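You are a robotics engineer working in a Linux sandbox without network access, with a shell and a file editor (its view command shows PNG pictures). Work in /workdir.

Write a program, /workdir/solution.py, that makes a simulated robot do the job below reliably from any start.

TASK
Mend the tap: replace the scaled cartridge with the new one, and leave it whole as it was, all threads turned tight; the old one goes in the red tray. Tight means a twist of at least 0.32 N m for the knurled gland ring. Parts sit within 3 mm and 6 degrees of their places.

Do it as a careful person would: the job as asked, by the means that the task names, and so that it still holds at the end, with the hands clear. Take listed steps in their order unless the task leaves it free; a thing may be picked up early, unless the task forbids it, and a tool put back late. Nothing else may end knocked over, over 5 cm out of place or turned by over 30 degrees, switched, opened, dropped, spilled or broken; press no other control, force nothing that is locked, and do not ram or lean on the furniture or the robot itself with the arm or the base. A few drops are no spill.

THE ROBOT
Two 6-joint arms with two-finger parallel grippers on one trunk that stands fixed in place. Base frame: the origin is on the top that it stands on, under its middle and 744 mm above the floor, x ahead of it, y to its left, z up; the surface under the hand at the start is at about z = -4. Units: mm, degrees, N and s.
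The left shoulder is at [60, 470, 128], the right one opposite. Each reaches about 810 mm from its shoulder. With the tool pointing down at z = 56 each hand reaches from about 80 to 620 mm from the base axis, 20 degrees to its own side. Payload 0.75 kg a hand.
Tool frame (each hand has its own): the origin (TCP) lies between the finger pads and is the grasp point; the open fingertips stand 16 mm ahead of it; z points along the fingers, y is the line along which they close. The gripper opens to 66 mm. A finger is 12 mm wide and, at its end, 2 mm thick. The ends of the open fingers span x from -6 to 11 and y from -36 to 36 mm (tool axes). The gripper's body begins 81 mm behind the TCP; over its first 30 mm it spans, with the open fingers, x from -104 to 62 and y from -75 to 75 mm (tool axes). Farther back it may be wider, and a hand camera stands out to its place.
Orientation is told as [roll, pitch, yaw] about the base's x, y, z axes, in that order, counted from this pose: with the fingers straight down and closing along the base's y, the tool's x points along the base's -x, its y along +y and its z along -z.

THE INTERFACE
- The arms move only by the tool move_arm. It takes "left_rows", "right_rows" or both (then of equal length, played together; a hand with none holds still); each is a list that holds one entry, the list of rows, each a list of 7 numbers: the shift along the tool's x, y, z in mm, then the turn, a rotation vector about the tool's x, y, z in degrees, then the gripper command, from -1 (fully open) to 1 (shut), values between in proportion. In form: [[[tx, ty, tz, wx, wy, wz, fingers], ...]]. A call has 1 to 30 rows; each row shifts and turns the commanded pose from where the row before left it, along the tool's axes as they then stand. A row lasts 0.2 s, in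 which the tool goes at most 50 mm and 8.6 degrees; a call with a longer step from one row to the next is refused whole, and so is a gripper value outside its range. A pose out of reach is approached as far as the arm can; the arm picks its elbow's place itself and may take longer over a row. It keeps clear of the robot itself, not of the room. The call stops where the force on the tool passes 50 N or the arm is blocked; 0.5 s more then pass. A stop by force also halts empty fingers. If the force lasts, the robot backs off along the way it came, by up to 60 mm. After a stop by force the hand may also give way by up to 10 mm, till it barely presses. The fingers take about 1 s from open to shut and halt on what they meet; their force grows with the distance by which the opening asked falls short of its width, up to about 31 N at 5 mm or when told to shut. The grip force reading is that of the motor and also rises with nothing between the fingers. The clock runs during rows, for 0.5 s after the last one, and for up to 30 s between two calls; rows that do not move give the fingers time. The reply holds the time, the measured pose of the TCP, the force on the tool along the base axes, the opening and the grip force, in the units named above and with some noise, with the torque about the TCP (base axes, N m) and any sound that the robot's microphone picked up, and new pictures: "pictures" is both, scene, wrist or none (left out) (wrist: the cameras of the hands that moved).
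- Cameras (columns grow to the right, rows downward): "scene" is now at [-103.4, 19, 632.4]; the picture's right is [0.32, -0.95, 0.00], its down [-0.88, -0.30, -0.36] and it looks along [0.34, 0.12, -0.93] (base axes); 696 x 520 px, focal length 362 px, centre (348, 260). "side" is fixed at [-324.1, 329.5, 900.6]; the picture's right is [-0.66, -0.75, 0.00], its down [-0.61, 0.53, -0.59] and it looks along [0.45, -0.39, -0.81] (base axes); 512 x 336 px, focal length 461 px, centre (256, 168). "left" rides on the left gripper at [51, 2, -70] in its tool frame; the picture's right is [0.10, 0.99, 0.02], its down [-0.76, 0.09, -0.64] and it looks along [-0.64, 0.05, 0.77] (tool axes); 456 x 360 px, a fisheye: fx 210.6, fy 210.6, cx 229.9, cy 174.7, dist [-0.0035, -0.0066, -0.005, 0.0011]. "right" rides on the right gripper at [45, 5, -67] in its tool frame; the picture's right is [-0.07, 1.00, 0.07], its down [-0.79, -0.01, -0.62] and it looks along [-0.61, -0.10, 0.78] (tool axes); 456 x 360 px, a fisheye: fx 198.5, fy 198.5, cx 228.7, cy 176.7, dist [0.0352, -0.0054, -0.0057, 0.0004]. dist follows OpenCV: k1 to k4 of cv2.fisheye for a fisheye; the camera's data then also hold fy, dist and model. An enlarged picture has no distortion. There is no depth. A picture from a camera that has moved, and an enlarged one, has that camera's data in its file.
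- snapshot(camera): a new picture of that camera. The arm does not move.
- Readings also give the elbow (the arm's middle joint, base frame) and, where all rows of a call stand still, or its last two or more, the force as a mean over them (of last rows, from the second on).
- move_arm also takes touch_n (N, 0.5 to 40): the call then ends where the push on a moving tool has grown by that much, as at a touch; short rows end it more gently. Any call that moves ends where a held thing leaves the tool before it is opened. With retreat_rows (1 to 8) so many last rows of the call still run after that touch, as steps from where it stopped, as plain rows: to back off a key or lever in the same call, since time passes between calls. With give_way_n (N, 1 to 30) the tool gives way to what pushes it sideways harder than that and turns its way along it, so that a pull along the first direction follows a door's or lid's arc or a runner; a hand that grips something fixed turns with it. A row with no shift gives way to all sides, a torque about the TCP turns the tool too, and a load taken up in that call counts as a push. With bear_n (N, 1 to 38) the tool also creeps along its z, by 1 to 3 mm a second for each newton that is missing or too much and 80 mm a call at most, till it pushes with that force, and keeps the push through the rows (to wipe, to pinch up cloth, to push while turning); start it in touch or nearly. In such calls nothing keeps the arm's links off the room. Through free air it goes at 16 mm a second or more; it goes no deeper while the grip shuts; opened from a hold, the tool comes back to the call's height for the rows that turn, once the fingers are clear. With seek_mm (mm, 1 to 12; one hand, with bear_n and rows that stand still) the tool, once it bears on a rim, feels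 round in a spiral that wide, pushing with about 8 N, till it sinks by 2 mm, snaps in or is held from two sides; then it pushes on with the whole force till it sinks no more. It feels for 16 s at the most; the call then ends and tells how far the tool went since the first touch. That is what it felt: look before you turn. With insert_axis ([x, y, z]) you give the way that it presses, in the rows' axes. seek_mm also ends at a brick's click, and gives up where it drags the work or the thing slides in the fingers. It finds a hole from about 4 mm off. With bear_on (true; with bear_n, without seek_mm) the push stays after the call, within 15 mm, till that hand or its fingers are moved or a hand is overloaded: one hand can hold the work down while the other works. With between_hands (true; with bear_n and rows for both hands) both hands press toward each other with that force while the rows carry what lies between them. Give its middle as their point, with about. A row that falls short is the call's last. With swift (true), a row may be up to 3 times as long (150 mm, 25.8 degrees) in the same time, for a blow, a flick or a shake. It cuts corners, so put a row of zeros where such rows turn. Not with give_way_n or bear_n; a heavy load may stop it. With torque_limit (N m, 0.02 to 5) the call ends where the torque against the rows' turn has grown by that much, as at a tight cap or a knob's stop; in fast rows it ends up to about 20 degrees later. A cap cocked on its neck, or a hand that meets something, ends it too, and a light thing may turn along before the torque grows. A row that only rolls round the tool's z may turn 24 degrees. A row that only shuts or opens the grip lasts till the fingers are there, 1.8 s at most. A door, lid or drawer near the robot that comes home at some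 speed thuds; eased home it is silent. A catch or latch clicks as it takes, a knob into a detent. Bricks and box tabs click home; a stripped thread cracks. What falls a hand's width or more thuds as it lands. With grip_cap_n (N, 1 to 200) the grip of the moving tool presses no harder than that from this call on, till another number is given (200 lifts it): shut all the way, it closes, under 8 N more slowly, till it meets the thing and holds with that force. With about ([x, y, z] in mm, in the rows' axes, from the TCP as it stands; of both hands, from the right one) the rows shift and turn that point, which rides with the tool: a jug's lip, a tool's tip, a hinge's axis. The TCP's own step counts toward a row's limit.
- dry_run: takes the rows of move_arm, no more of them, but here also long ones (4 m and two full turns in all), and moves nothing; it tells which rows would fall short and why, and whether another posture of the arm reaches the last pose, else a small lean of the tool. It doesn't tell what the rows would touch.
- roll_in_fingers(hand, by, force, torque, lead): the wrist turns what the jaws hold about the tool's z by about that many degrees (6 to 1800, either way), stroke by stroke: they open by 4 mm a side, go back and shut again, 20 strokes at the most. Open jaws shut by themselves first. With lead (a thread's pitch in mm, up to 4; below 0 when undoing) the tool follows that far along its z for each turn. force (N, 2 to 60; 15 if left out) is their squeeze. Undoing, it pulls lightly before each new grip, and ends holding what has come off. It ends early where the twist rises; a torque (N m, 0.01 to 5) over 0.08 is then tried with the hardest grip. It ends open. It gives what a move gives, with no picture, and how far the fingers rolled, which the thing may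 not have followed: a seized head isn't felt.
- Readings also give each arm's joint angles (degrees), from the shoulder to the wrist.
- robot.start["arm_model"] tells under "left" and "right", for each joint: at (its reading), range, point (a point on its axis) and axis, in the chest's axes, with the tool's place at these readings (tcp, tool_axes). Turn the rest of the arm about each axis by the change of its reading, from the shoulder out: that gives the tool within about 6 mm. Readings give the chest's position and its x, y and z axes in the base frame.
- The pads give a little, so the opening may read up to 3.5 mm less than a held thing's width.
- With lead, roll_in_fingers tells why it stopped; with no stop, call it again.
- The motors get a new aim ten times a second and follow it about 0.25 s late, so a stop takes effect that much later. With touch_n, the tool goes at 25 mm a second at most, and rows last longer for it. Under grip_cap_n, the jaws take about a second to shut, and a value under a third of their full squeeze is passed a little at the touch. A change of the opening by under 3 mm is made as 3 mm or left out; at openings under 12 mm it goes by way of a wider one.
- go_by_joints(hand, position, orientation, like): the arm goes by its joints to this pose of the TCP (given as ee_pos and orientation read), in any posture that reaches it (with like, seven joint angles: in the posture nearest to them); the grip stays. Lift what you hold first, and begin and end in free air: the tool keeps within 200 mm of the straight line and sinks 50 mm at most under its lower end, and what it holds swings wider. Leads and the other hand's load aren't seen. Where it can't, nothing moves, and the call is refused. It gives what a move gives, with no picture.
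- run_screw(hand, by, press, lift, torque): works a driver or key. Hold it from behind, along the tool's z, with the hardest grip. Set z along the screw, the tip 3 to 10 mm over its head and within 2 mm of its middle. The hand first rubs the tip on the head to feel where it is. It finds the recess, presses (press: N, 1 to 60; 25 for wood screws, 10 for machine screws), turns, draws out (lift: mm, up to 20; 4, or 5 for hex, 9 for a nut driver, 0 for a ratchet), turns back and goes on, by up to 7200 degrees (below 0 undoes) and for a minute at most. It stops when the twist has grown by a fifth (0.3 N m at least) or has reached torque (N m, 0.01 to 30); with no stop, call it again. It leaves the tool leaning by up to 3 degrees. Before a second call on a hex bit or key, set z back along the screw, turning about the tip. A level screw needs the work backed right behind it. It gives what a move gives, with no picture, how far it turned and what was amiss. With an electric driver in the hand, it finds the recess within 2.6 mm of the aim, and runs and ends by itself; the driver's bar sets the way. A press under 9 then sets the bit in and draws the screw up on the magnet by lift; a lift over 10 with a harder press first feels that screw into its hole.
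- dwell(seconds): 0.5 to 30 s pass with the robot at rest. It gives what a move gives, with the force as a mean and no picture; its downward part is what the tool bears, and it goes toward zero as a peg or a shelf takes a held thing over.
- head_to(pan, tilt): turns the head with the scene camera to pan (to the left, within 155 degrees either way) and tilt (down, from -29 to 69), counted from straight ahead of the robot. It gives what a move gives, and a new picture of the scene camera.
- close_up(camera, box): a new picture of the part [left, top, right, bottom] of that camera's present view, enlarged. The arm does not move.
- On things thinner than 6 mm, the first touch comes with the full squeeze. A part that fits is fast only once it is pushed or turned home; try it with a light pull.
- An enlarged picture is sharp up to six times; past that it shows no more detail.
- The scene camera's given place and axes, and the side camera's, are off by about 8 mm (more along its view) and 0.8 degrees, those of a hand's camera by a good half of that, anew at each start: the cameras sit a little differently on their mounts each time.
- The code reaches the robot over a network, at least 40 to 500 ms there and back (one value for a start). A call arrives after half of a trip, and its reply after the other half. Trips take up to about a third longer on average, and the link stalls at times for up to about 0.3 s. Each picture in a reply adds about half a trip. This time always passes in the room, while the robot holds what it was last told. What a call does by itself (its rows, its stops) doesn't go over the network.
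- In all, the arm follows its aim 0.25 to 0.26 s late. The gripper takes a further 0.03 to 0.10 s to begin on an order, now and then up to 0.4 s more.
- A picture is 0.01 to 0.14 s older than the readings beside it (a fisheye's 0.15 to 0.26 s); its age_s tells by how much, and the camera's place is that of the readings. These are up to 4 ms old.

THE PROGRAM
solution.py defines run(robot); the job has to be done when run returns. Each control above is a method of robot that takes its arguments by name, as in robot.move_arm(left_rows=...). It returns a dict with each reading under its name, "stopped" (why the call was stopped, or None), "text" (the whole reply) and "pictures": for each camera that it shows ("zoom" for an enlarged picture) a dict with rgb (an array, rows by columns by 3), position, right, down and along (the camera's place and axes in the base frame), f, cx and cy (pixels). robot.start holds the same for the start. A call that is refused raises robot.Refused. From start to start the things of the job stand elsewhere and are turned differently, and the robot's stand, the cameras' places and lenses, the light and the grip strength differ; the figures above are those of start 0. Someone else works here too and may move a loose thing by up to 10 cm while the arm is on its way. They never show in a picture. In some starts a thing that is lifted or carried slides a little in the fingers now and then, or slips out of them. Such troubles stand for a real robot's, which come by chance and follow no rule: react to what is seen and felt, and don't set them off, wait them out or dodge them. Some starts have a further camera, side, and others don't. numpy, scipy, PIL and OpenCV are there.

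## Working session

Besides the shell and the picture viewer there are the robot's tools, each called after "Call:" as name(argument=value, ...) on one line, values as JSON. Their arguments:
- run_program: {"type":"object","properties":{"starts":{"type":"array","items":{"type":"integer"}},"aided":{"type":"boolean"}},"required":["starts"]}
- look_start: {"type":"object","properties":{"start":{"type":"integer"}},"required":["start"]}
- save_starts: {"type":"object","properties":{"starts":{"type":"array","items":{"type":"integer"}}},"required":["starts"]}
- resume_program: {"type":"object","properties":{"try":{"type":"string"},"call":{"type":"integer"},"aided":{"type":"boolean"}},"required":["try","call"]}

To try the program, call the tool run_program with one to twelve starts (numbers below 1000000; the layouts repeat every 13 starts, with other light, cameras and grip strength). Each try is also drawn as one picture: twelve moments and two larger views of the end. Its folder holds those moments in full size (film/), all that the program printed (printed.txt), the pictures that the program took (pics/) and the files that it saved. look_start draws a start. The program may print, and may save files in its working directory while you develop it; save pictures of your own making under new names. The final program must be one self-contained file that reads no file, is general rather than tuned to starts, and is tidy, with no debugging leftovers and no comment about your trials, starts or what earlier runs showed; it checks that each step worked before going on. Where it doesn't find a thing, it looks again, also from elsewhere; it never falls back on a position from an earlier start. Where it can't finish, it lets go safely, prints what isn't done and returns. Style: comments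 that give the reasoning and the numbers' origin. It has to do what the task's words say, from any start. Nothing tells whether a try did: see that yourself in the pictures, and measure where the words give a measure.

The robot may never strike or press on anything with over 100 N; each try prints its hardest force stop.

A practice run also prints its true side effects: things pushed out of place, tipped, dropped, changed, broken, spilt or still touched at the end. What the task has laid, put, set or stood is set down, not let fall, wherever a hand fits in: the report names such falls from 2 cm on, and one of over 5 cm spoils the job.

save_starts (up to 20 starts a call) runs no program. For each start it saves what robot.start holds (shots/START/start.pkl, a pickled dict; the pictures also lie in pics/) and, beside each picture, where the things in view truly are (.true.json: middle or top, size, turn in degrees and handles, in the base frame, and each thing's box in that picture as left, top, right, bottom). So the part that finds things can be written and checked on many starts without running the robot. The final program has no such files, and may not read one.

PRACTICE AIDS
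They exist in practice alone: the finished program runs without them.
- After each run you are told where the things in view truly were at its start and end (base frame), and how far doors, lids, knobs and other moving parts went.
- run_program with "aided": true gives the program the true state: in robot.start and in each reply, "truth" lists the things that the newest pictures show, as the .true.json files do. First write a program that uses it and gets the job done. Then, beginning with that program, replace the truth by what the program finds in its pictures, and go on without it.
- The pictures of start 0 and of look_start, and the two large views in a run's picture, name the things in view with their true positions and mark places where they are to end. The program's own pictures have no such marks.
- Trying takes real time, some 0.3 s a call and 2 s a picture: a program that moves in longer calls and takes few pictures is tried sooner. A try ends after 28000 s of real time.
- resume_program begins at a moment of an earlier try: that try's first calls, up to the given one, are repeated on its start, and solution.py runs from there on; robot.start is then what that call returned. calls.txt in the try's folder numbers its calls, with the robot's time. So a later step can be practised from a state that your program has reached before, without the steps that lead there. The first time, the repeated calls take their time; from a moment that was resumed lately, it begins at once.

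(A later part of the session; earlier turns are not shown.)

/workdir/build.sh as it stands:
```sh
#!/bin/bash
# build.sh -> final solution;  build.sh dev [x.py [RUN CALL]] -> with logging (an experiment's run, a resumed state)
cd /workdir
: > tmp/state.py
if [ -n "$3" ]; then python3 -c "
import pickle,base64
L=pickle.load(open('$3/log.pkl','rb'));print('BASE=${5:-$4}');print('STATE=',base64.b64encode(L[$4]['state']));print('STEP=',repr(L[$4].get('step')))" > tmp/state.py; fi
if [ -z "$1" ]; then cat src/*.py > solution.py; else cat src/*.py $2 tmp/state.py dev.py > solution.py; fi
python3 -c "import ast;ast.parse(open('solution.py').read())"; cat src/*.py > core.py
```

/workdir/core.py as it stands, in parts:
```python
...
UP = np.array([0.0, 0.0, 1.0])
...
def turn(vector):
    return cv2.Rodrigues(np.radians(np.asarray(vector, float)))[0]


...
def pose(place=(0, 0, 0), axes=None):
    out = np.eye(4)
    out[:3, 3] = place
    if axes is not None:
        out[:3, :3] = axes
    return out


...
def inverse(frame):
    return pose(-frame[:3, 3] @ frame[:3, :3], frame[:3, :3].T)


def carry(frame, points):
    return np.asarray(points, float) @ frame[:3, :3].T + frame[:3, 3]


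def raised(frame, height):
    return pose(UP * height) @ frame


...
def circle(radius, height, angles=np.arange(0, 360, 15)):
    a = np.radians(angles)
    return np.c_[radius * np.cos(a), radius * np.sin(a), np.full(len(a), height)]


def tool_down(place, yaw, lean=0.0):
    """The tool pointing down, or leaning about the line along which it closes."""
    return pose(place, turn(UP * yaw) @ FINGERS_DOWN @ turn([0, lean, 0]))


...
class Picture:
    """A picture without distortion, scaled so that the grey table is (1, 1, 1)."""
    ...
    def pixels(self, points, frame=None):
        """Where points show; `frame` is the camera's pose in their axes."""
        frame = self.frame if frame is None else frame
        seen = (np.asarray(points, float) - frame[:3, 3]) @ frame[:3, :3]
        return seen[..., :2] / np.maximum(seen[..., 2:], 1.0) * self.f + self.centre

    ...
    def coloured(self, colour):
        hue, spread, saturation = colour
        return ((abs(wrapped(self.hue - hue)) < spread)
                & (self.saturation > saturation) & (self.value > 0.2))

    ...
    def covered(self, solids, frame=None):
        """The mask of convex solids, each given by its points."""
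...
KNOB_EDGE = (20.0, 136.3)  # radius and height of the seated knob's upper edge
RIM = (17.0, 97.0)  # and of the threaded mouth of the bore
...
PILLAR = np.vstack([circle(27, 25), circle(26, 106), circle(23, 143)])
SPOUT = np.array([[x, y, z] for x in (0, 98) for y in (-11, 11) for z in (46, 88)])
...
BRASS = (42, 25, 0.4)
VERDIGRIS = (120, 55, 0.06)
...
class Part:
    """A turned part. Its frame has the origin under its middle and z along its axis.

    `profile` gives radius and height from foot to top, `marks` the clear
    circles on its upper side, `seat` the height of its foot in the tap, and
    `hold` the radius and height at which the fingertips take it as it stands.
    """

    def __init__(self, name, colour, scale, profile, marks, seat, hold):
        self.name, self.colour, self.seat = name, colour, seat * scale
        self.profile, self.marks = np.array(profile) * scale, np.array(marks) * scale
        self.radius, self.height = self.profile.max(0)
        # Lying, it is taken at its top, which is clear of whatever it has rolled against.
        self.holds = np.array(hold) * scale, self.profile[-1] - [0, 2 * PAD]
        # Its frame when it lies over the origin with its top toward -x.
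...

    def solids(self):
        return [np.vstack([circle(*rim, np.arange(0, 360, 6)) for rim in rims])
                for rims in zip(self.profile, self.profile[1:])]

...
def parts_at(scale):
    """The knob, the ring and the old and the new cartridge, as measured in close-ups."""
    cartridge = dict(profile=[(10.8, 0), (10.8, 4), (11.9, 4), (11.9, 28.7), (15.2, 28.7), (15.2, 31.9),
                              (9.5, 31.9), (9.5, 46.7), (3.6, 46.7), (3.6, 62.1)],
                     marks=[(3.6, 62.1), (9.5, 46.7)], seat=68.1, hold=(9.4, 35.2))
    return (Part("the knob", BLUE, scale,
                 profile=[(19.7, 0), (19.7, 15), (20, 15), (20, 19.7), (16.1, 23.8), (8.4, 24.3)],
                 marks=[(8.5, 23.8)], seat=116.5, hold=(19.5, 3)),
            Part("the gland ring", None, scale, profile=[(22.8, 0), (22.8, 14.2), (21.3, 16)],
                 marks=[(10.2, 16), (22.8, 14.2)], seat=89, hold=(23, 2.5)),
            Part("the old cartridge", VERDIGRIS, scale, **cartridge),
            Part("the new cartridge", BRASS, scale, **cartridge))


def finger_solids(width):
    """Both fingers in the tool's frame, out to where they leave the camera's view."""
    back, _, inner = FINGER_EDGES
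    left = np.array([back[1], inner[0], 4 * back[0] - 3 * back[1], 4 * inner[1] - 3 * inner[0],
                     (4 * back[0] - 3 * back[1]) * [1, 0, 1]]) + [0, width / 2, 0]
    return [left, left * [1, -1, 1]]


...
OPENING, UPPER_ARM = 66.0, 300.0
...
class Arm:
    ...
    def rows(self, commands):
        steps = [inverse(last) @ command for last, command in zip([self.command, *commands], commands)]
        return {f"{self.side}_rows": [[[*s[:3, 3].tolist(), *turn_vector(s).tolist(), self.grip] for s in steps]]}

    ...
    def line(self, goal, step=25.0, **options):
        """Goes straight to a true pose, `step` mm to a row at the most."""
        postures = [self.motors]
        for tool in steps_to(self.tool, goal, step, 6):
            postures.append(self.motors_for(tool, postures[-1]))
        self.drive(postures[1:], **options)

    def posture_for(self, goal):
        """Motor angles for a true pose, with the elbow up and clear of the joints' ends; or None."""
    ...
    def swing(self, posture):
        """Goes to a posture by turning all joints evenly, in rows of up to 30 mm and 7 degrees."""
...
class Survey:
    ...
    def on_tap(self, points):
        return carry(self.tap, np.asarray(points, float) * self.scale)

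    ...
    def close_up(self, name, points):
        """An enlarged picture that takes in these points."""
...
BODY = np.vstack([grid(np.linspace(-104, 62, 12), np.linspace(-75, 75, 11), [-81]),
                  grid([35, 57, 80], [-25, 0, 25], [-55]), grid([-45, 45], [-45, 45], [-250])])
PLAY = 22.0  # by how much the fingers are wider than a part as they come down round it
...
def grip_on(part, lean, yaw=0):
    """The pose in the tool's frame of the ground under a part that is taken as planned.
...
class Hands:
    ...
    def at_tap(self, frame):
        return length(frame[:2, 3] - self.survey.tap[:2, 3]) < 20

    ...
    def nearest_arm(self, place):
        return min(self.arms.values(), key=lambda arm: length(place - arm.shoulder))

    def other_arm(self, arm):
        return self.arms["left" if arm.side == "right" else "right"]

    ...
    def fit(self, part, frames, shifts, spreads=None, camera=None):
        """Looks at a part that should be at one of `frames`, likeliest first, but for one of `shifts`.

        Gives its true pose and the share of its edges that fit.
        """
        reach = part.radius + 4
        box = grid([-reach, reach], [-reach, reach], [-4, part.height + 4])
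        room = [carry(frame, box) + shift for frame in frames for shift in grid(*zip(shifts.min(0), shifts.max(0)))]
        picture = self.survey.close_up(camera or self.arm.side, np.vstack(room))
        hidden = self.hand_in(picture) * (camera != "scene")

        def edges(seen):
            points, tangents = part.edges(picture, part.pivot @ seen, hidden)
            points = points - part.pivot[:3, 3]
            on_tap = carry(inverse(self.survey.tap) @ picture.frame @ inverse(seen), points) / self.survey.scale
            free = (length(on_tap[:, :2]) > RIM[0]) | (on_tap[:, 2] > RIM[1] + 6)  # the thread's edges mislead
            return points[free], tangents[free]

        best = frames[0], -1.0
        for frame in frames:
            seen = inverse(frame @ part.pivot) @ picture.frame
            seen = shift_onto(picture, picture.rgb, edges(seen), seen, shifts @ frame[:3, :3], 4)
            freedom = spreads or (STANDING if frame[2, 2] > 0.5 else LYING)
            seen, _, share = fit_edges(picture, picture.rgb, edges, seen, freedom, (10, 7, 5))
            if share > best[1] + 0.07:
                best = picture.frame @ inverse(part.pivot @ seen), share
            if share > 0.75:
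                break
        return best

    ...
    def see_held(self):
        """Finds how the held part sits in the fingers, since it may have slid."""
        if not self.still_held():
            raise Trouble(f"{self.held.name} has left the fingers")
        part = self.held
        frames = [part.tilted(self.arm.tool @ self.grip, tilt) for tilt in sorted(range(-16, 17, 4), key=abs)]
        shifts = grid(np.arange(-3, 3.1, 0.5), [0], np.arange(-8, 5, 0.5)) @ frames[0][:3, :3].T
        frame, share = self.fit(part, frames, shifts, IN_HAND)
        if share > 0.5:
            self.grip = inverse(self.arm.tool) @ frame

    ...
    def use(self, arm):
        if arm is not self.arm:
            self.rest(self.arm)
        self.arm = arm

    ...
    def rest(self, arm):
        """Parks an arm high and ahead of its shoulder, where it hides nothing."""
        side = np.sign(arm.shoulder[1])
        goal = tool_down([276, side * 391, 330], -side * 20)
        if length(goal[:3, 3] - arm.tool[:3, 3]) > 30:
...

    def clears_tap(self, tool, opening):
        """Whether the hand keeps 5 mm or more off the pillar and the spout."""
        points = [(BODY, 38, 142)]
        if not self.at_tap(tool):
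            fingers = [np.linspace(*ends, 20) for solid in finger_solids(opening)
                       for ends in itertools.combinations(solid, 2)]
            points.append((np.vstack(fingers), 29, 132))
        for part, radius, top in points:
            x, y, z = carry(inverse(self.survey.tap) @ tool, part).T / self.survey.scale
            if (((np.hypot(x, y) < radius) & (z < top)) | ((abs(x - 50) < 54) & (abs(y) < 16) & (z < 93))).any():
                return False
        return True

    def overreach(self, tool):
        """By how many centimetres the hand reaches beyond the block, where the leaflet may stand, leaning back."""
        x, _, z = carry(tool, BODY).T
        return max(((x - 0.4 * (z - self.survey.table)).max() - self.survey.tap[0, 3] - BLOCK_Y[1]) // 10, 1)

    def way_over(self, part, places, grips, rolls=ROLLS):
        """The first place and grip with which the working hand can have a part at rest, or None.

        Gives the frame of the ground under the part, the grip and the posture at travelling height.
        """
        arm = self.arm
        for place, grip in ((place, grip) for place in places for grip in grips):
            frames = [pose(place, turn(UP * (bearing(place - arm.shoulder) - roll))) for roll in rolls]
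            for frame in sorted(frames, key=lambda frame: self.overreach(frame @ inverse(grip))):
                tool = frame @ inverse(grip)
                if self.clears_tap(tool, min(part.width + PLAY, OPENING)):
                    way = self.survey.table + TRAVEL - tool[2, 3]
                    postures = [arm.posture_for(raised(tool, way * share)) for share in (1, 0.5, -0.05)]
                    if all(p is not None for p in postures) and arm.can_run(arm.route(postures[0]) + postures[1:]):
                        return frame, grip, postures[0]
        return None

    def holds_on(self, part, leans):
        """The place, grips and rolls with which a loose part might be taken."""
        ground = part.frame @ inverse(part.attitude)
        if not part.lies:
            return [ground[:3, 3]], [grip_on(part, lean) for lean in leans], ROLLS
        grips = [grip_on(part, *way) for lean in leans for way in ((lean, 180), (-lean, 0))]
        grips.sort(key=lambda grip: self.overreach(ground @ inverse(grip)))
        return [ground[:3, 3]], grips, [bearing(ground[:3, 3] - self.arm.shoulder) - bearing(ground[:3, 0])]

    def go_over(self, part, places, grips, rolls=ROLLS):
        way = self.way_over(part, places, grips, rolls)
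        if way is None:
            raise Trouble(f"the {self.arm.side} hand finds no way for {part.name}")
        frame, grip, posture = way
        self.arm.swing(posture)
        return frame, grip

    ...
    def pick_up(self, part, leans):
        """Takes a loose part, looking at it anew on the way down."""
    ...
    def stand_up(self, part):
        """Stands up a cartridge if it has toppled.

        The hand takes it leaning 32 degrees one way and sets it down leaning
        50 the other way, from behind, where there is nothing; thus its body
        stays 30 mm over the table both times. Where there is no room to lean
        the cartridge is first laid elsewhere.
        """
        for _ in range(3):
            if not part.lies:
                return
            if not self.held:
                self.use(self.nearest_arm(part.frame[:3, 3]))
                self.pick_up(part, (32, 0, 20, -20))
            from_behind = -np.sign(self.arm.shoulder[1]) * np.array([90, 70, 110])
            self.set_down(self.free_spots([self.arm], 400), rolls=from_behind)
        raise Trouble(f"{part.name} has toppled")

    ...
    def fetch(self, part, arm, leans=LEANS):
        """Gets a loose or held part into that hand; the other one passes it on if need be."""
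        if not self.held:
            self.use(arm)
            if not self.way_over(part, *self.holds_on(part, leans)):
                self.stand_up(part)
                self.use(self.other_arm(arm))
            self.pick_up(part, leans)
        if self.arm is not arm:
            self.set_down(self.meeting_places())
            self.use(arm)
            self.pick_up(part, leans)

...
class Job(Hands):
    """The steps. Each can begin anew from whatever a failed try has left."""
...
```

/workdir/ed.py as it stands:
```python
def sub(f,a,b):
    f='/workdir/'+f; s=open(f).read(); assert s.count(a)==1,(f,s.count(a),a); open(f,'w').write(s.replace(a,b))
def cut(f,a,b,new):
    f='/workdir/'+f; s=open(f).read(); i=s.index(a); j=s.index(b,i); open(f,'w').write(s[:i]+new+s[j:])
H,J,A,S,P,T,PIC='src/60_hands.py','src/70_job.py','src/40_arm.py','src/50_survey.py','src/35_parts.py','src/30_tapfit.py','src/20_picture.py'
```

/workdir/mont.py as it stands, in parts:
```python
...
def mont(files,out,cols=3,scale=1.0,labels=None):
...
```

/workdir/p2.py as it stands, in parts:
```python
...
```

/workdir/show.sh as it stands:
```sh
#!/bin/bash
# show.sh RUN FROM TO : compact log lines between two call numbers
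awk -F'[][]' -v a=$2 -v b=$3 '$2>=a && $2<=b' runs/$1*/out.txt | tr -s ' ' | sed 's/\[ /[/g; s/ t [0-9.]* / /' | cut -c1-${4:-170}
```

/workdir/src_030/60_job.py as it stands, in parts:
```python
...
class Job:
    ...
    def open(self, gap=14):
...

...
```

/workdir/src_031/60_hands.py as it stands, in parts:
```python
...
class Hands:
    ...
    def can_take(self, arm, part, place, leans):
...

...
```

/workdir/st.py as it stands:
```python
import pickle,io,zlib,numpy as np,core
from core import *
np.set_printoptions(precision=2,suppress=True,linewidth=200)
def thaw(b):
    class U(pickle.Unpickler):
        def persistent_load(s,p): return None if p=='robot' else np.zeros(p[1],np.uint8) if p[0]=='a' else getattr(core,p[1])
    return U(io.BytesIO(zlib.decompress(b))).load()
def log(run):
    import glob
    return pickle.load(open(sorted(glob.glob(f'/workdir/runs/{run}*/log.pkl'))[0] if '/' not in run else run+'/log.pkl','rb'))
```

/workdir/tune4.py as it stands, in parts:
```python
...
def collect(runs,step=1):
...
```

View /workdir/tmp/a.png

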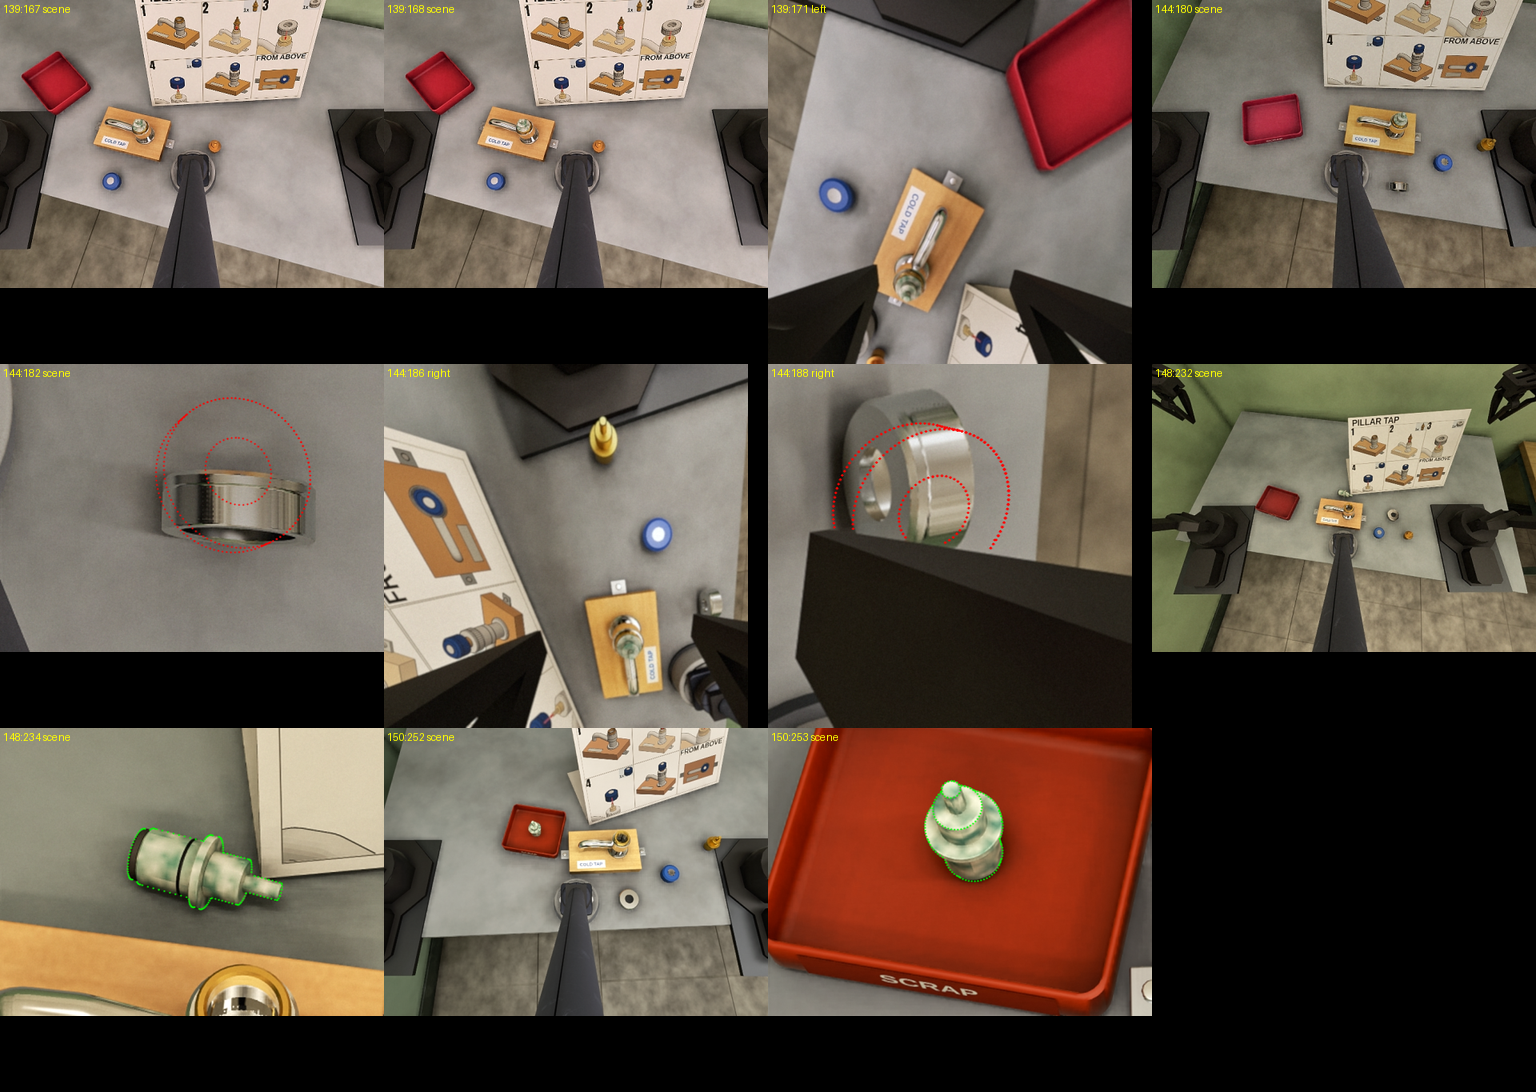

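```bash
cd /workdir && cat > q.py <<'EOF'
from st import *
import glob
for d in sorted(glob.glob('runs/043_*')):
    L=log(d);o=[]
    for i,e in enumerate(L):
        if 'see' in e and 'ring' in e['see'][0] and e['see'][4][0]==.3:
            g=inverse(e['tools'][e['see'][5]])@e['see'][2]
            if e['see'][2][2,3]>115 or e['see'][2][2,3]<60: o.append(f"{i}:{carry(g,UP*8)[[0,2]].round(1)}{np.degrees(g[0,2]):.0f}")
    print(d[-3:],*o)
EOF
python3 q.py; ./show.sh 043_start139 140 162 150 | tail -4; python3 - <<'EOF'
import sys; sys.path.insert(0,'/workdir')
from st import *
for r,i in (('043_start144',176),('043_start139',163)):
    L=log(r);rows=np.array(list(L[i]['k'].values())[0][0]);print(len(rows));print(rows[:13:2].round(1))
EOF
```

```text
139 139:[1.3 9.4]0
140 135:[-0.4 10.5]1 140:[-0.5 10.5]1 327:[-0.3 11.6]0 332:[-0.2 11.4]1 334:[-0.3 11.5]0
141 141:[ 0.  10.6]0 150:[-0.1 10.8]0 337:[-0.8  9. ]1 342:[-0.8  8.9]1 344:[-0.7  8.9]0
142 139:[-0.1 11.9]0 147:[-0.2 12.1]0 380:[-0.7 11.5]0 385:[-0.6 11.3]1 387:[-0.6 11.4]1
143 140:[ 0.5 11. ]-1 145:[ 0.3 11.2]-1 332:[-1.  11.9]0 338:[-0.9 11.8]1 340:[-0.8 11.6]1
144 174:[-0.3 11.9]1
145 156:[ 0.1 10.8]1 166:[-0.  11.1]0 348:[-0.6 12.3]1 353:[-0.5 12.1]1 355:[-0.5 12.1]1
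146 142:[ 0.9 11.9]0 147:[ 0.6 12.1]0 390:[ 0.1 11.4]0 395:[ 0.4 11. ]0 397:[ 0.4 10.9]0
147 130:[-0.5 10.4]1 135:[-0.7 10.7]1 303:[-0.2 10.3]1 308:[-0.1 10.1]1
148 121:[ 1.4 10. ]1 126:[ 1.3 10. ]1
149 140:[ 0.6 10.6]1 145:[ 0.5 10.7]1 365:[-0.5 10.9]1 370:[-0.5 10.8]1 372:[-0.5 10.8]1
150 148:[ 0.7 11.3]0 157:[ 0.7 11.3]0
22
[[-2.8 -0.2  8.8 -0.7 -1.   2.3  1. ]
 [-5.8 -4.4 -0.  -0.  -0.   6.7  1. ]
 [-6.7 -2.6  0.  -0.   0.   6.7  1. ]
 [-7.1 -0.7  0.  -0.   0.   6.7  1. ]
 [-7.   1.3  0.  -0.   0.   6.7  1. ]
 [-6.3  3.1  0.1 -0.   0.   6.7  1. ]
 [-5.2  4.7  0.1 -0.   0.   6.7  1. ]]
27
[[-1.5 -1.7  9.  -0.7 -0.9  2.7  1. ]
 [-6.4 -4.6 -0.7  0.1  0.   6.7  1. ]
 [-6.7 -3.6  0.3 -0.  -0.   6.7  1. ]
 [-7.4 -1.6  0.3 -0.  -0.   6.7  1. ]
 [-7.5  0.5  0.3 -0.1 -0.   6.7  1. ]
 [-7.   2.5  0.3 -0.1  0.   6.7  1. ]
 [-6.   4.3  0.3 -0.   0.   6.7  1. ]]
```

```bash
cd /workdir && cat > q.py <<'EOF'
import re,glob
import numpy as np
for d in sorted(glob.glob('runs/03[0-9]_*')+glob.glob('runs/04*')):
    try: T=open(d+'/out.txt').read().split('\n')
    except: continue
    step=''
    for l in T:
        if '=====' in l: step=l.split()[-1]
        m=re.search(r'^\[(\d+)\] +SEE held (\w+) share ([\d.]+) moved \[([^\]]*)\] \[([^\]]*)\] centre \[([^\]]*)\]',l)
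        if m and float(m[3])>.5:
            v=np.array(m[4].split(),float);t=np.array(m[5].split(),float)
            if v[2]<-3.8 or abs(t[1])>6: print(d[5:],m[1],step,m[2],m[3],v,t[1],np.array(m[6].split(),float)[2])
EOF
python3 q.py | tail -50
```

```text
031_start106 173 bin_old scaled 0.76 [ 5.86 -1.39 -4.79] -1.72 108.0
031_start106 180 bin_old scaled 0.76 [ 0.27 -0.1  -3.81] -0.05 155.0
031_start109 131 undo_ring ring 0.86 [ 1.08  0.59 -6.91] -3.87 14.9
031_start109 217 bin_old scaled 0.8 [  2.51   0.32 -10.98] -0.23 39.0
031_start113 183 bin_old scaled 0.66 [ 3.06 -1.05 -4.64] 0.92 161.6
032_start109 208 bin_old scaled 0.6 [5.2  0.1  0.64] -11.8 156.6
032_start109 381 screw_ring ring 0.67 [ 0.17  0.53 -4.05] 0.74 94.5
032_start112 209 bin_old scaled 0.69 [ 3.91 -0.03 -2.95] -9.18 156.1
032_start113 254 insert_new new 0.78 [-0.05 -0.22 -5.62] -0.35 151.6
032_start119 242 bin_old scaled 0.82 [ 0.53  0.48 -5.96] -1.04 39.3
032_start124 289 insert_new new 0.86 [ 1.51 -0.19 -4.11] -0.88 41.5
032_start124 371 screw_ring ring 0.85 [ 0.24 -0.08 -4.35] -0.53 16.8
033_start125 156 undo_ring ring 0.86 [ 1.13  0.24 -7.71] 0.04 162.6
033_start129 173 bin_old scaled 0.61 [7.8  0.12 1.5 ] -12.7 163.0
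033_start132 130 undo_ring ring 0.8 [ 2.06 -0.09 -7.59] -0.1 156.3
036_start122 184 bin_old scaled 0.69 [2.43 0.12 1.29] -8.79 156.5
036_start132 336 screw_ring ring 0.79 [ 0.34 -0.2  -6.16] -1.5 157.8
036_start134 208 bin_old scaled 0.69 [ 1.45 -0.18  0.11] -6.51 149.7
036_start135 173 bin_old scaled 0.69 [5.83 0.03 1.07] -8.03 159.3
036_start136 296 insert_new new 0.83 [ 0.79  0.15 -3.89] -0.56 32.7
036_start137 264 insert_new new 0.82 [ 0.81  0.3  -4.29] -0.83 40.3
038_start127 294 insert_new new 0.72 [-2.8  -0.21 -1.36] 7.93 22.5
043_start140 203 bin_old scaled 0.69 [1.8  0.32 1.16] -8.9 158.8
043_start143 198 bin_old scaled 0.79 [-0.01  0.09 -4.21] -0.56 73.7
043_start148 199 bin_old scaled 0.62 [ 1.5  -0.17  0.69] -10.25 158.3
```

```bash
cd /workdir && cat > q.py <<'EOF'
from st import *
import cv2
from mont import mont
ims=[]
for r in ('043_start140','043_start146'):
  L=log(r)
  for i,e in enumerate(L[:26]):
    if e['n']=='close_up' and e['k']['camera']=='left' and 'draw' in e and len(e['draw'][0][0])>100:
        pic=Picture(e['r']['pictures']['zoom'],e['frame']);J=thaw(L[24]['state']) if 'state' in L[24] else None
        S=J.survey;k=[s for s in S.sightings if s[0]=='left' and s[1] is not None][len(ims)%2];F=k[2]
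        pts=np.array([[x,0,z] for x in (23,33) for z in (89,84,79,74)]);px=pic.pixels(pts,F)
        box=pic.pixels(np.vstack([PILLAR,SPOUT]),F);lo=np.maximum(box.min(0).astype(int),0);hi=box.max(0).astype(int)
        im=e['r']['pictures']['zoom']['rgb'][lo[1]:hi[1],lo[0]:hi[0]];s=400/max(im.shape);im=cv2.resize(im,None,fx=s,fy=s,interpolation=cv2.INTER_CUBIC)
        for x,y in (px-lo+.5)*s: cv2.circle(im,(int(x),int(y)),2,(255,0,0),-1)
        ims.append(im);print(F[:3,3])
ims=ims[:2]
for r,idx in (('038_start127',range(276,420)),('039_start129',range(240,400))):
    L=log(r)
import pickle,glob
for n in (0,9):
    S=pickle.load(open(f'shots/{n}/start.pkl','rb'));print(S['pictures'].keys())
mont(ims,'tmp/a.png',4,1,['']*len(ims))
EOF
rm -f tmp/a.png; python3 q.py; ls tmp | head -50; ls runs | head -40 | tr '\n' ' '
```

```text
[111.95   6.77 260.75]
[130.91 -22.7  261.28]
[133.75  23.12 260.9 ]
[140.9  -10.69 262.12]
dict_keys(['scene', 'right', 'left', 'side'])
dict_keys(['scene', 'right', 'left', 'side'])
a.png
b.png
ba.pkl
fg.py
k.png
k.py
m1.py
m2.py
map.py
r.png
state.py
sysid.npy
002_start8 003_start8 005_start21 005_start8 006_start1 007_start1 008_start1 009_start1 010_start1 011_start1 012_start1 013_start1 014_start1 015_start1 016_start0 016_start1 016_start10 016_start11 016_start12 016_start2 016_start3 016_start4 016_start5 016_start6 016_start7 016_start9 017_start7 018_start7 019_start7 020_start7 021_start7 022_start7 023_start7 024_start7 025_start7 026_start7 027_start7 028_start7 029_start7 030_start104 
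```

View /workdir/tmp/a.png

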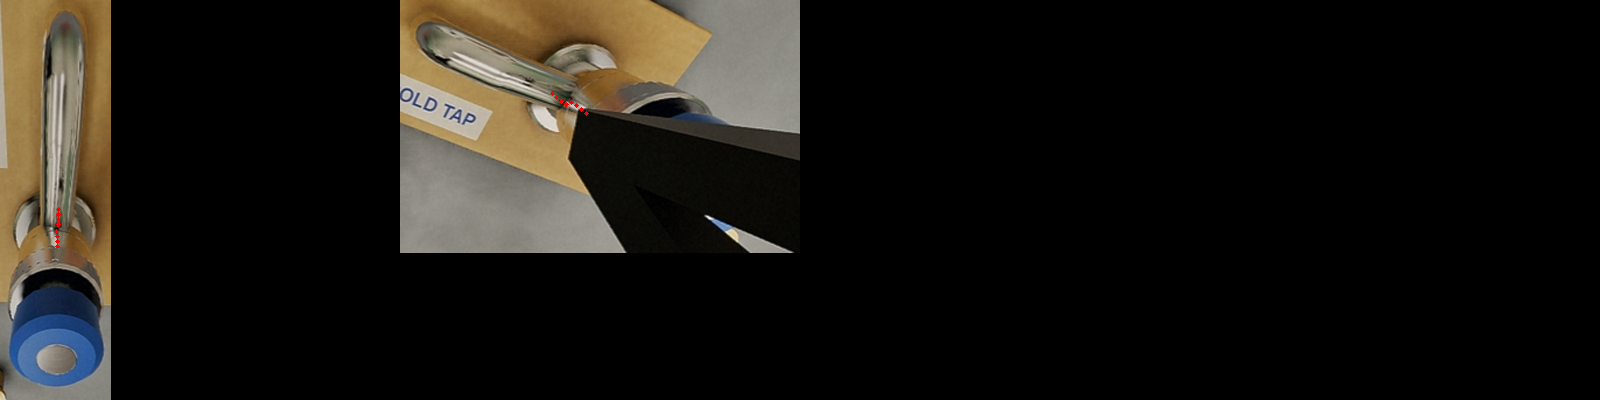

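```bash
cd /workdir && cat > x.py <<'EOF'
def run(robot):
    job = Job(robot); arm = job.arm; S = job.survey
    job.rest(arm)
    goal = tool_down(S.tap[:3, 3] + [-110, -40, 110], 200, 55)
    arm.swing(arm.posture_for(raised(goal, 100)))
    arm.line(goal, 12)
    S.close_up(arm.side, S.on_tap(np.vstack([PILLAR, SPOUT])))
EOF
./build.sh dev x.py runs/043_start140 24
```

```text
(no output)
```

Call:
resume_program(try="043_start140", call=24, aided=true)

```text
start 140: the program ran to its end; ended at 57 s after 5 calls; force stops 0; side effects: none; picture: runs/044_start140/film.png
truly, at the start (base frame, mm): new cartridge middle [98.0, -253.0, 26.0], turned -66.0 degrees; knurled gland ring middle [139.0, -104.0, 92.0], turned -123.0 degrees; blue tap knob middle [139.0, -104.0, 122.0], turned -86.0 degrees; red tray top [125.0, 226.0, -1.0], turned -115.0 degrees; leaflet middle [437.0, -69.0, 131.0], turned -69.0 degrees
truly, at the end (base frame, mm): new cartridge middle [98.0, -253.0, 26.0], turned -66.0 degrees; knurled gland ring middle [139.0, -104.0, 92.0], turned -123.0 degrees; blue tap knob middle [139.0, -104.0, 122.0], turned -86.0 degrees; scaled cartridge middle [139.0, -104.0, 93.0], turned -86.0 degrees; red tray top [125.0, 226.0, -1.0], turned -115.0 degrees; red tray middle [125.0, 226.0, 11.0], turned -115.0 degrees; leaflet middle [437.0, -69.0, 131.0], turned -69.0 degrees
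```

```bash
cd /workdir && cat > q.py <<'EOF'
from st import *
import cv2
L=log('044_start140');e=[e for e in L if e['n']=='close_up'][-1]
pic=Picture(e['r']['pictures']['zoom'],e['frame'])
pts=np.array([[x,0,z] for x in (-23,23,33,43) for z in (103,89,84,79,74)]);px=pic.pixels(carry(e['tap'],pts*e['scale']))
im=cv2.resize(e['r']['pictures']['zoom']['rgb'],None,fx=2,fy=2,interpolation=cv2.INTER_CUBIC)
for x,y in (px+.5)*2: cv2.circle(im,(int(x),int(y)),2,(255,0,0),-1)
cv2.imwrite('tmp/a.png',im[...,::-1])
EOF
rm -f tmp/a.png; python3 q.py
```

```text
(no output)
```

View /workdir/tmp/a.png

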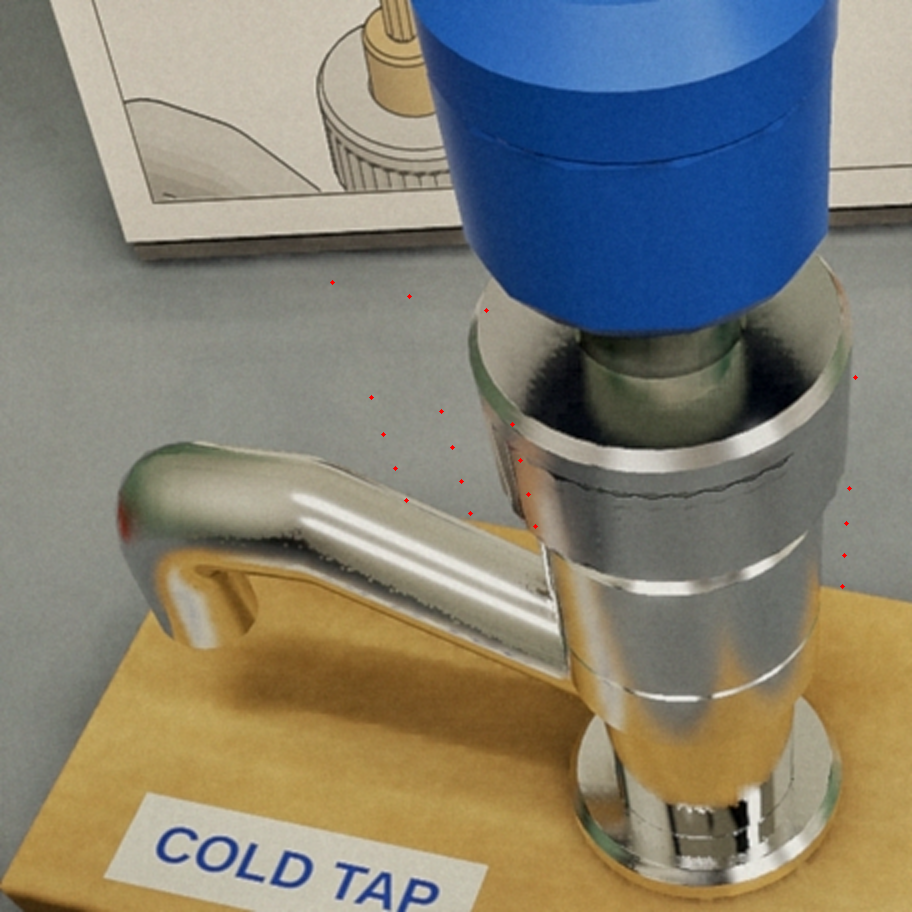

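```bash
cd /workdir && cat > q.py <<'EOF'
from tune4 import *
D=collect(sorted(glob.glob('runs/03[689]_*')+glob.glob('runs/04[0-3]_*')))
S={}
for d in D:
    p=parts_at(d['scale'])[2];m=d['pic'].covered(p.solids(),d['F'])>d['hid']
    S.setdefault((d['name'][4:7],d['kind']),[]).append((round(float(d['pic'].coloured(BRASS)[m].mean()),2),d['l']))
for k,v in sorted(S.items()): v.sort();print(k,len(v),v[:4] if k[0]=='new' else v[-4:])
EOF
python3 q.py
```

```text
('new', 'held') 83 [(0.62, '127:294'), (0.68, '127:302'), (0.82, '147:246'), (0.88, '140:273')]
('new', 'loose') 117 [(0.0, '150:260'), (0.0, '150:262'), (0.0, '150:265'), (0.0, '150:280')]
('new', 'scene') 34 [(0.02, '150:253'), (0.02, '150:273'), (0.02, '150:294'), (0.02, '150:315')]
('old', 'held') 90 [(0.05, '150:235'), (0.06, '141:227'), (0.07, '142:231'), (0.08, '140:229')]
('old', 'loose') 80 [(0.03, '140:226'), (0.04, '127:195'), (0.04, '127:201'), (0.08, '150:226')]
('old', 'scene') 13 [(0.0, '148:239'), (0.0, '148:244'), (0.0, '148:249'), (0.0, '148:254')]
```

```bash
cd /workdir && cat > q.py <<'EOF'
from ed import *
sub(P,'hold=(9.4, 35.2)','hold=(9.4, 33.2)')
sub(P,'hold=(19.5, 3)','hold=(19.5, 2)')
sub(P,'hold=(23, 2.5)','hold=(23, 0.5)')
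sub(P,'''at which the fingertips take it as it stands.
''','''at which the fingertips take it as it stands:
    as far down as they can get, since it may slide a centimetre in them.
''')
sub(P,'''    def solids(self):''','''    def is_twin(self, picture, mask):
        """Whether the mask covers the other cartridge: 0.6 or more of the new one shows brass, 0.1 of the old."""
        brass = picture.coloured(BRASS)[mask].sum() > 0.3 * mask.sum()
        return self.colour == (VERDIGRIS if brass else BRASS)

    def solids(self):''')
sub(H,'''            if share > best[1] + 0.07:''','''            if part.is_twin(picture, picture.covered(part.solids(), part.pivot @ seen) > hidden):
                share = 0.0
            if share > best[1] + 0.07:''')
cut(H,'    def clears_tap','    def overreach','''    def clears_tap(self, tool, part):
        """Whether the hand, open for a part, keeps 5 mm or more off the pillar and the spout."""
        top = RIM[1] + 8 if part.lies else KNOB_EDGE[1] + 6  # the tap is empty while a cartridge lies about
        pieces = [(BODY, 38)]
        if not self.at_tap(tool):
            fingers = [np.linspace(*ends, 20) for solid in finger_solids(min(part.width + PLAY, OPENING))
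                       for ends in itertools.combinations(solid, 2)]
            pieces.append((np.vstack(fingers), 27))
        for points, radius in pieces:
            x, y, z = carry(inverse(self.survey.tap) @ tool, points).T / self.survey.scale
            if (((np.hypot(x, y) < radius) & (z < top)) | ((abs(x - 50) < 54) & (abs(y) < 16) & (z < 93))).any():
                return False
        return True

''')
sub(H,'self.clears_tap(tool, min(part.width + PLAY, OPENING))','self.clears_tap(tool, part)')
sub(H,'''        grips = [grip_on(part, *way) for lean in leans for way in ((lean, 180), (-lean, 0))]
''','''        # It is round, so the hand may also lean sideways, and face either way along it.
        sideways = [part.toppled @ pose(axes=turn(UP * angle)) @ inverse(part.toppled) for angle in (0, 15, -15)]
        grips = [grip_on(part, *way) @ side for side in sideways for lean in leans for way in ((lean, 180), (-lean, 0))]
''')
sub(H,'''    def go_over(''','''    def can_take(self, arm, part, leans):
        self.use(arm)
        return self.way_over(part, *self.holds_on(part, leans)) is not None

    def go_over(''')
sub(H,'''                self.use(self.nearest_arm(part.frame[:3, 3]))
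                self.pick_up(part, (32, 0, 20, -20))
''','''                near, leans = self.nearest_arm(part.frame[:3, 3]), (32, 0, 20, -20)
                self.use(near if self.can_take(near, part, leans) else self.other_arm(near))
                self.pick_up(part, leans)
''')
sub(H,'''            self.use(arm)
            if not self.way_over(part, *self.holds_on(part, leans)):
''','''            if not self.can_take(arm, part, leans):
''')
sub(H,'np.arange(-8, 5, 0.5)','np.arange(-13, 5, 0.5)')
EOF
python3 q.py; ./build.sh dev "" runs/043_start148 230
```

```text
(no output)
```

Call:
resume_program(try="043_start148", call=230, aided=true)

```text
start 148: the program ran to its end; ended at 794 s after 329 calls; force stops 0; side effects: none; picture: runs/045_start148/film.png
truly, at the start (base frame, mm): new cartridge middle [36.0, -243.0, 24.0], turned -102.0 degrees; knurled gland ring middle [121.0, -21.0, 90.0], turned -5.0 degrees; blue tap knob middle [121.0, -21.0, 122.0], turned -99.0 degrees; scaled cartridge middle [121.0, -21.0, 93.0], turned -99.0 degrees; red tray top [176.0, 265.0, -4.0], turned -109.0 degrees; leaflet middle [328.0, -225.0, 120.0], turned -85.0 degrees; red tray middle [176.0, 265.0, 7.0], turned -109.0 degrees
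truly, at the end (base frame, mm): new cartridge middle [122.0, -21.0, 93.0], turned -116.0 degrees; knurled gland ring middle [121.0, -21.0, 90.0], turned -90.0 degrees; blue tap knob middle [121.0, -21.0, 122.0], turned -99.0 degrees; scaled cartridge middle [179.0, 261.0, 12.0], turned -90.0 degrees; red tray top [176.0, 265.0, -4.0], turned -109.0 degrees; leaflet middle [330.0, -225.0, 120.0], turned -85.0 degrees; red tray middle [176.0, 265.0, 7.0], turned -109.0 degrees
250 bin_old Trouble: the fingers missed the old cartridge
278 bin_old Trouble: the old cartridge is not where it was
299 bin_old Trouble: the old cartridge is not where it was
The tap is mended.
```

```bash
cd /workdir && ./show.sh 045_start148 230 325 170 | sed 's/ Tz [-0-9.]*//; s/moved.*centre//' | grep -v TRUTH | cut -c1-120 | awk 'NR<62'; rm -f tmp/a.png; python3 p2.py 6 0.5 045_148:240-322
```

```text
[230] ===== bin_old
[231] l [266.9 397.3 333.6] [-1.1 -1.8 -19.9] F [-5.4 1.5 -6.2] w 33.0 0.1
[234] SEE loose scaled share 0.52  [210.8 -10. 10.3] tilt 81.9 ([214.0, -10.0, 8.0], 82)
[236] l [267.2 397.8 333.9] [-1.3 -1.8 -19.8] F [-6.7 0.5 -6.8] w 29.0 0.0
[238] l [201.2 -38.5 191.5] [1.1 -1. -108.4] F [-6.5 23.4 -8.6] w 29.0 0.0
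[239] l [202.2 -40. 108.5] [0.4 -0.2 -108.8] F [2.3 -10.4 4.2] w 29.0 0.1
[240] SEE loose scaled share 0.7  [212.5 -9.5 8.5] tilt 81.9 ([214.0, -10.0, 8.0], 82)
[241] l [202.6 -39.2 68.2] [0.8 -0.9 -110.5] F [0.6 -2.9 5.1] w 29.0 0.1
[242] SEE loose scaled share 0.77  [212.1 -9.3 7.6] tilt 81.6 ([214.0, -10.0, 8.0], 82)
[243] l [202.7 -39. 67.8] [0.8 -0.9 -110.5] F [-0.3 0.4 3.8] w 15.0 0.0
[244] l [203.4 -39.4 37.3] [0.9 -0.8 -110.6] F [-0.2 -2.1 4.3] w 15.0 0.0
[245] l [202.9 -38.2 28.8] [0.6 -0.4 -110.6] F [0. 2.7 2.3] w 15.0 0.1
[246] l [201.6 -36.6 28.3] [-0. -0.2 -110.6] F [0.7 -2.4 3.9] w 15.0 0.1
[247] l [200.9 -36.4 25.8] [0.2 -0.1 -110.4] F [-4.4 10.3 0.6] w 15.0 0.0
[248] l [202.5 -35.5 27.4] [-0. -0. -110.4] F [-5.7 16.2 -0.3] w 15.0 0.0
[249] SEE loose scaled share 0.84  [212.3 -9.1 7. ] tilt 81.7 ([214.0, -10.0, 8.0], 82)
[250] l [203.1 -36.2 28.3] [0.1 -0. -110.5] F [-5.9 18.2 -1.3] w 0.0 23.6
[250] TROUBLE the fingers missed the old cartridge ['bin_old', 'fetch', 'pick_up', 'close_on']
[251] l [203.4 -36.1 29.2] [0.2 -0. -110.5] F [-4.2 11.4 -0.2] w 0.0 23.4
[252] l [203.5 -36.1 29.2] [0.2 0.1 -110.5] F [-3.5 14.1 -0.6] w 33.0 0.1
[253] l [204.5 -35.8 181.7] [0.2 -0. -110.4] F [-6.9 23.8 -8.6] w 33.0 0.0
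[253] ===== bin_old
[254] l [269. 395.8 328.6] [-1.2 -0.4 -19.8] F [-1.7 -1.4 1.8] w 33.0 0.0
[257] SEE loose scaled share 0.54  [213.4 -10.2 10.1] tilt 81.8 ([216.0, -10.0, 8.0], 82)
[259] l [269. 396. 328.6] [-1.4 -0.4 -19.8] F [-2.5 -0.3 -0.3] w 29.0 0.1
[261] l [205.9 -37.9 180.8] [0.2 0. -109.1] F [-6.1 23.2 -8.4] w 29.0 0.1
[262] l [205. -38. 91.8] [-0.4 1. -109.1] F [6. -20.1 2.1] w 29.0 0.1
[263] SEE loose scaled share 0.73  [215.2 -9.3 7.5] tilt 81.8 ([216.0, -10.0, 8.0], 82)
[264] l [204.3 -37.1 59.8] [0.2 0.1 -110. ] F [1.3 -6.7 3.8] w 29.0 0.0
[265] SEE loose scaled share 0.72  [214.6 -9.2 7.4] tilt 81.7 ([216.0, -10.0, 8.0], 82)
[266] l [204.5 -37.4 56.8] [0.3 -0.1 -110.6] F [-1.6 5.3 -0.2] w 15.0 0.0
[267] l [204.8 -37.2 34.2] [0.5 -0.5 -109.7] F [0.4 -3. 6.1] w 15.0 0.1
[268] l [204.4 -36.5 29.2] [0.4 -0.4 -110.3] F [-1.7 3.6 5.5] w 15.0 0.1
[269] l [203.6 -36.2 28.7] [0.2 -0.1 -109.8] F [-7.2 18.1 4.4] w 15.0 0.0
[270] l [203.5 -36.8 27.9] [0.3 -0.3 -109.9] F [-0.9 -3.4 8.5] w 15.0 0.1
[271] l [203.4 -36.4 27.8] [0.2 -0.2 -110.1] F [-5.6 13.3 3.3] w 15.0 0.1
[272] l [203.2 -36.9 27.6] [0.2 -0.2 -109.9] F [-7.9 18.7 6.3] w 15.0 0.1
[273] l [203.1 -36.6 27.4] [0.1 -0.1 -110. ] F [-2. -4.1 8.6] w 15.0 0.1
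[274] l [203.2 -36.5 27.3] [0.1 -0.1 -110.2] F [-4.7 4.2 5.8] w 15.0 0.0
[275] l [203.2 -36.5 27.2] [0.1 -0.1 -110.2] F [-5.4 6.3 6.8] w 15.0 0.0
[276] l [203.3 -36.5 27.2] [0.1 -0.1 -110.2] F [-6.3 10. 6.2] w 15.0 0.0
[277] l [203.3 -36.5 27.2] [0.1 -0.1 -110.2] F [-4.9 0.2 6.7] w 15.0 0.2
[278] SEE loose scaled share 0.43  [212.9 -12.6 9.2] tilt 81.9 ([216.0, -10.0, 8.0], 82)
[278] TROUBLE the old cartridge is not where it was ['bin_old', 'fetch', 'pick_up', 'see_loose']
[279] l [207.6 -34.4 172.8] [-0.4 0.5 -109.6] F [-6.5 24.2 -7.3] w 15.0 0.0
[279] ===== bin_old
[280] l [270.2 396.7 327.5] [-1.2 0.2 -19.2] F [-5.7 0.7 -6.4] w 15.0 0.0
[283] SEE loose scaled share 0.24  [212.5 2.2 21. ] tilt 82.0 ([216.0, -10.0, 8.0], 82)
[284] SEE loose scaled share 0.51  [213.2 -10.2 10.3] tilt 81.8 ([216.0, -10.0, 8.0], 82)
[286] l [270.5 397.3 327.5] [-1.4 0.2 -19.1] F [-6.7 1.4 -7.5] w 29.0 0.0
[288] l [206.3 -38.8 174.8] [0.1 0.3 -108.7] F [-5.4 24.1 -7.8] w 29.0 0.1
[289] l [205.1 -35.6 90.4] [-0.7 1.4 -108. ] F [7.6 -25.5 1.2] w 29.0 0.2
[290] SEE loose scaled share 0.72  [215. -9.2 8. ] tilt 81.8 ([216.0, -10.0, 8.0], 82)
[291] l [205. -35.2 56.1] [0.1 0.3 -109.9] F [1.8 -8.5 3.7] w 29.0 0.1
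[292] SEE loose scaled share 0.76  [214.5 -9.6 7.1] tilt 81.9 ([216.0, -10.0, 8.0], 82)
[293] l [205.7 -34.2 56.1] [-0.1 0.3 -110. ] F [-2.7 11.6 -2.2] w 15.0 0.1
[294] l [205.8 -37. 33.3] [0. -0.1 -109.5] F [0.5 -1.3 6.2] w 15.0 0.0
[295] l [205.8 -37.6 28.8] [-0. -0.1 -109.9] F [-0.6 -0.8 7.6] w 15.0 0.0
[296] l [205. -37.5 26.8] [0.2 -0.1 -109.9] F [1.5 -10.9 4.9] w 15.0 0.0
[297] l [203.5 -36.6 24.9] [0.1 0. -109.9] F [2.1 -15.3 5.4] w 15.0 0.0
[298] l [203.5 -36.6 24.9] [0.1 0. -109.9] F [-1.9 -6.1 2.4] w 15.0 0.1
```

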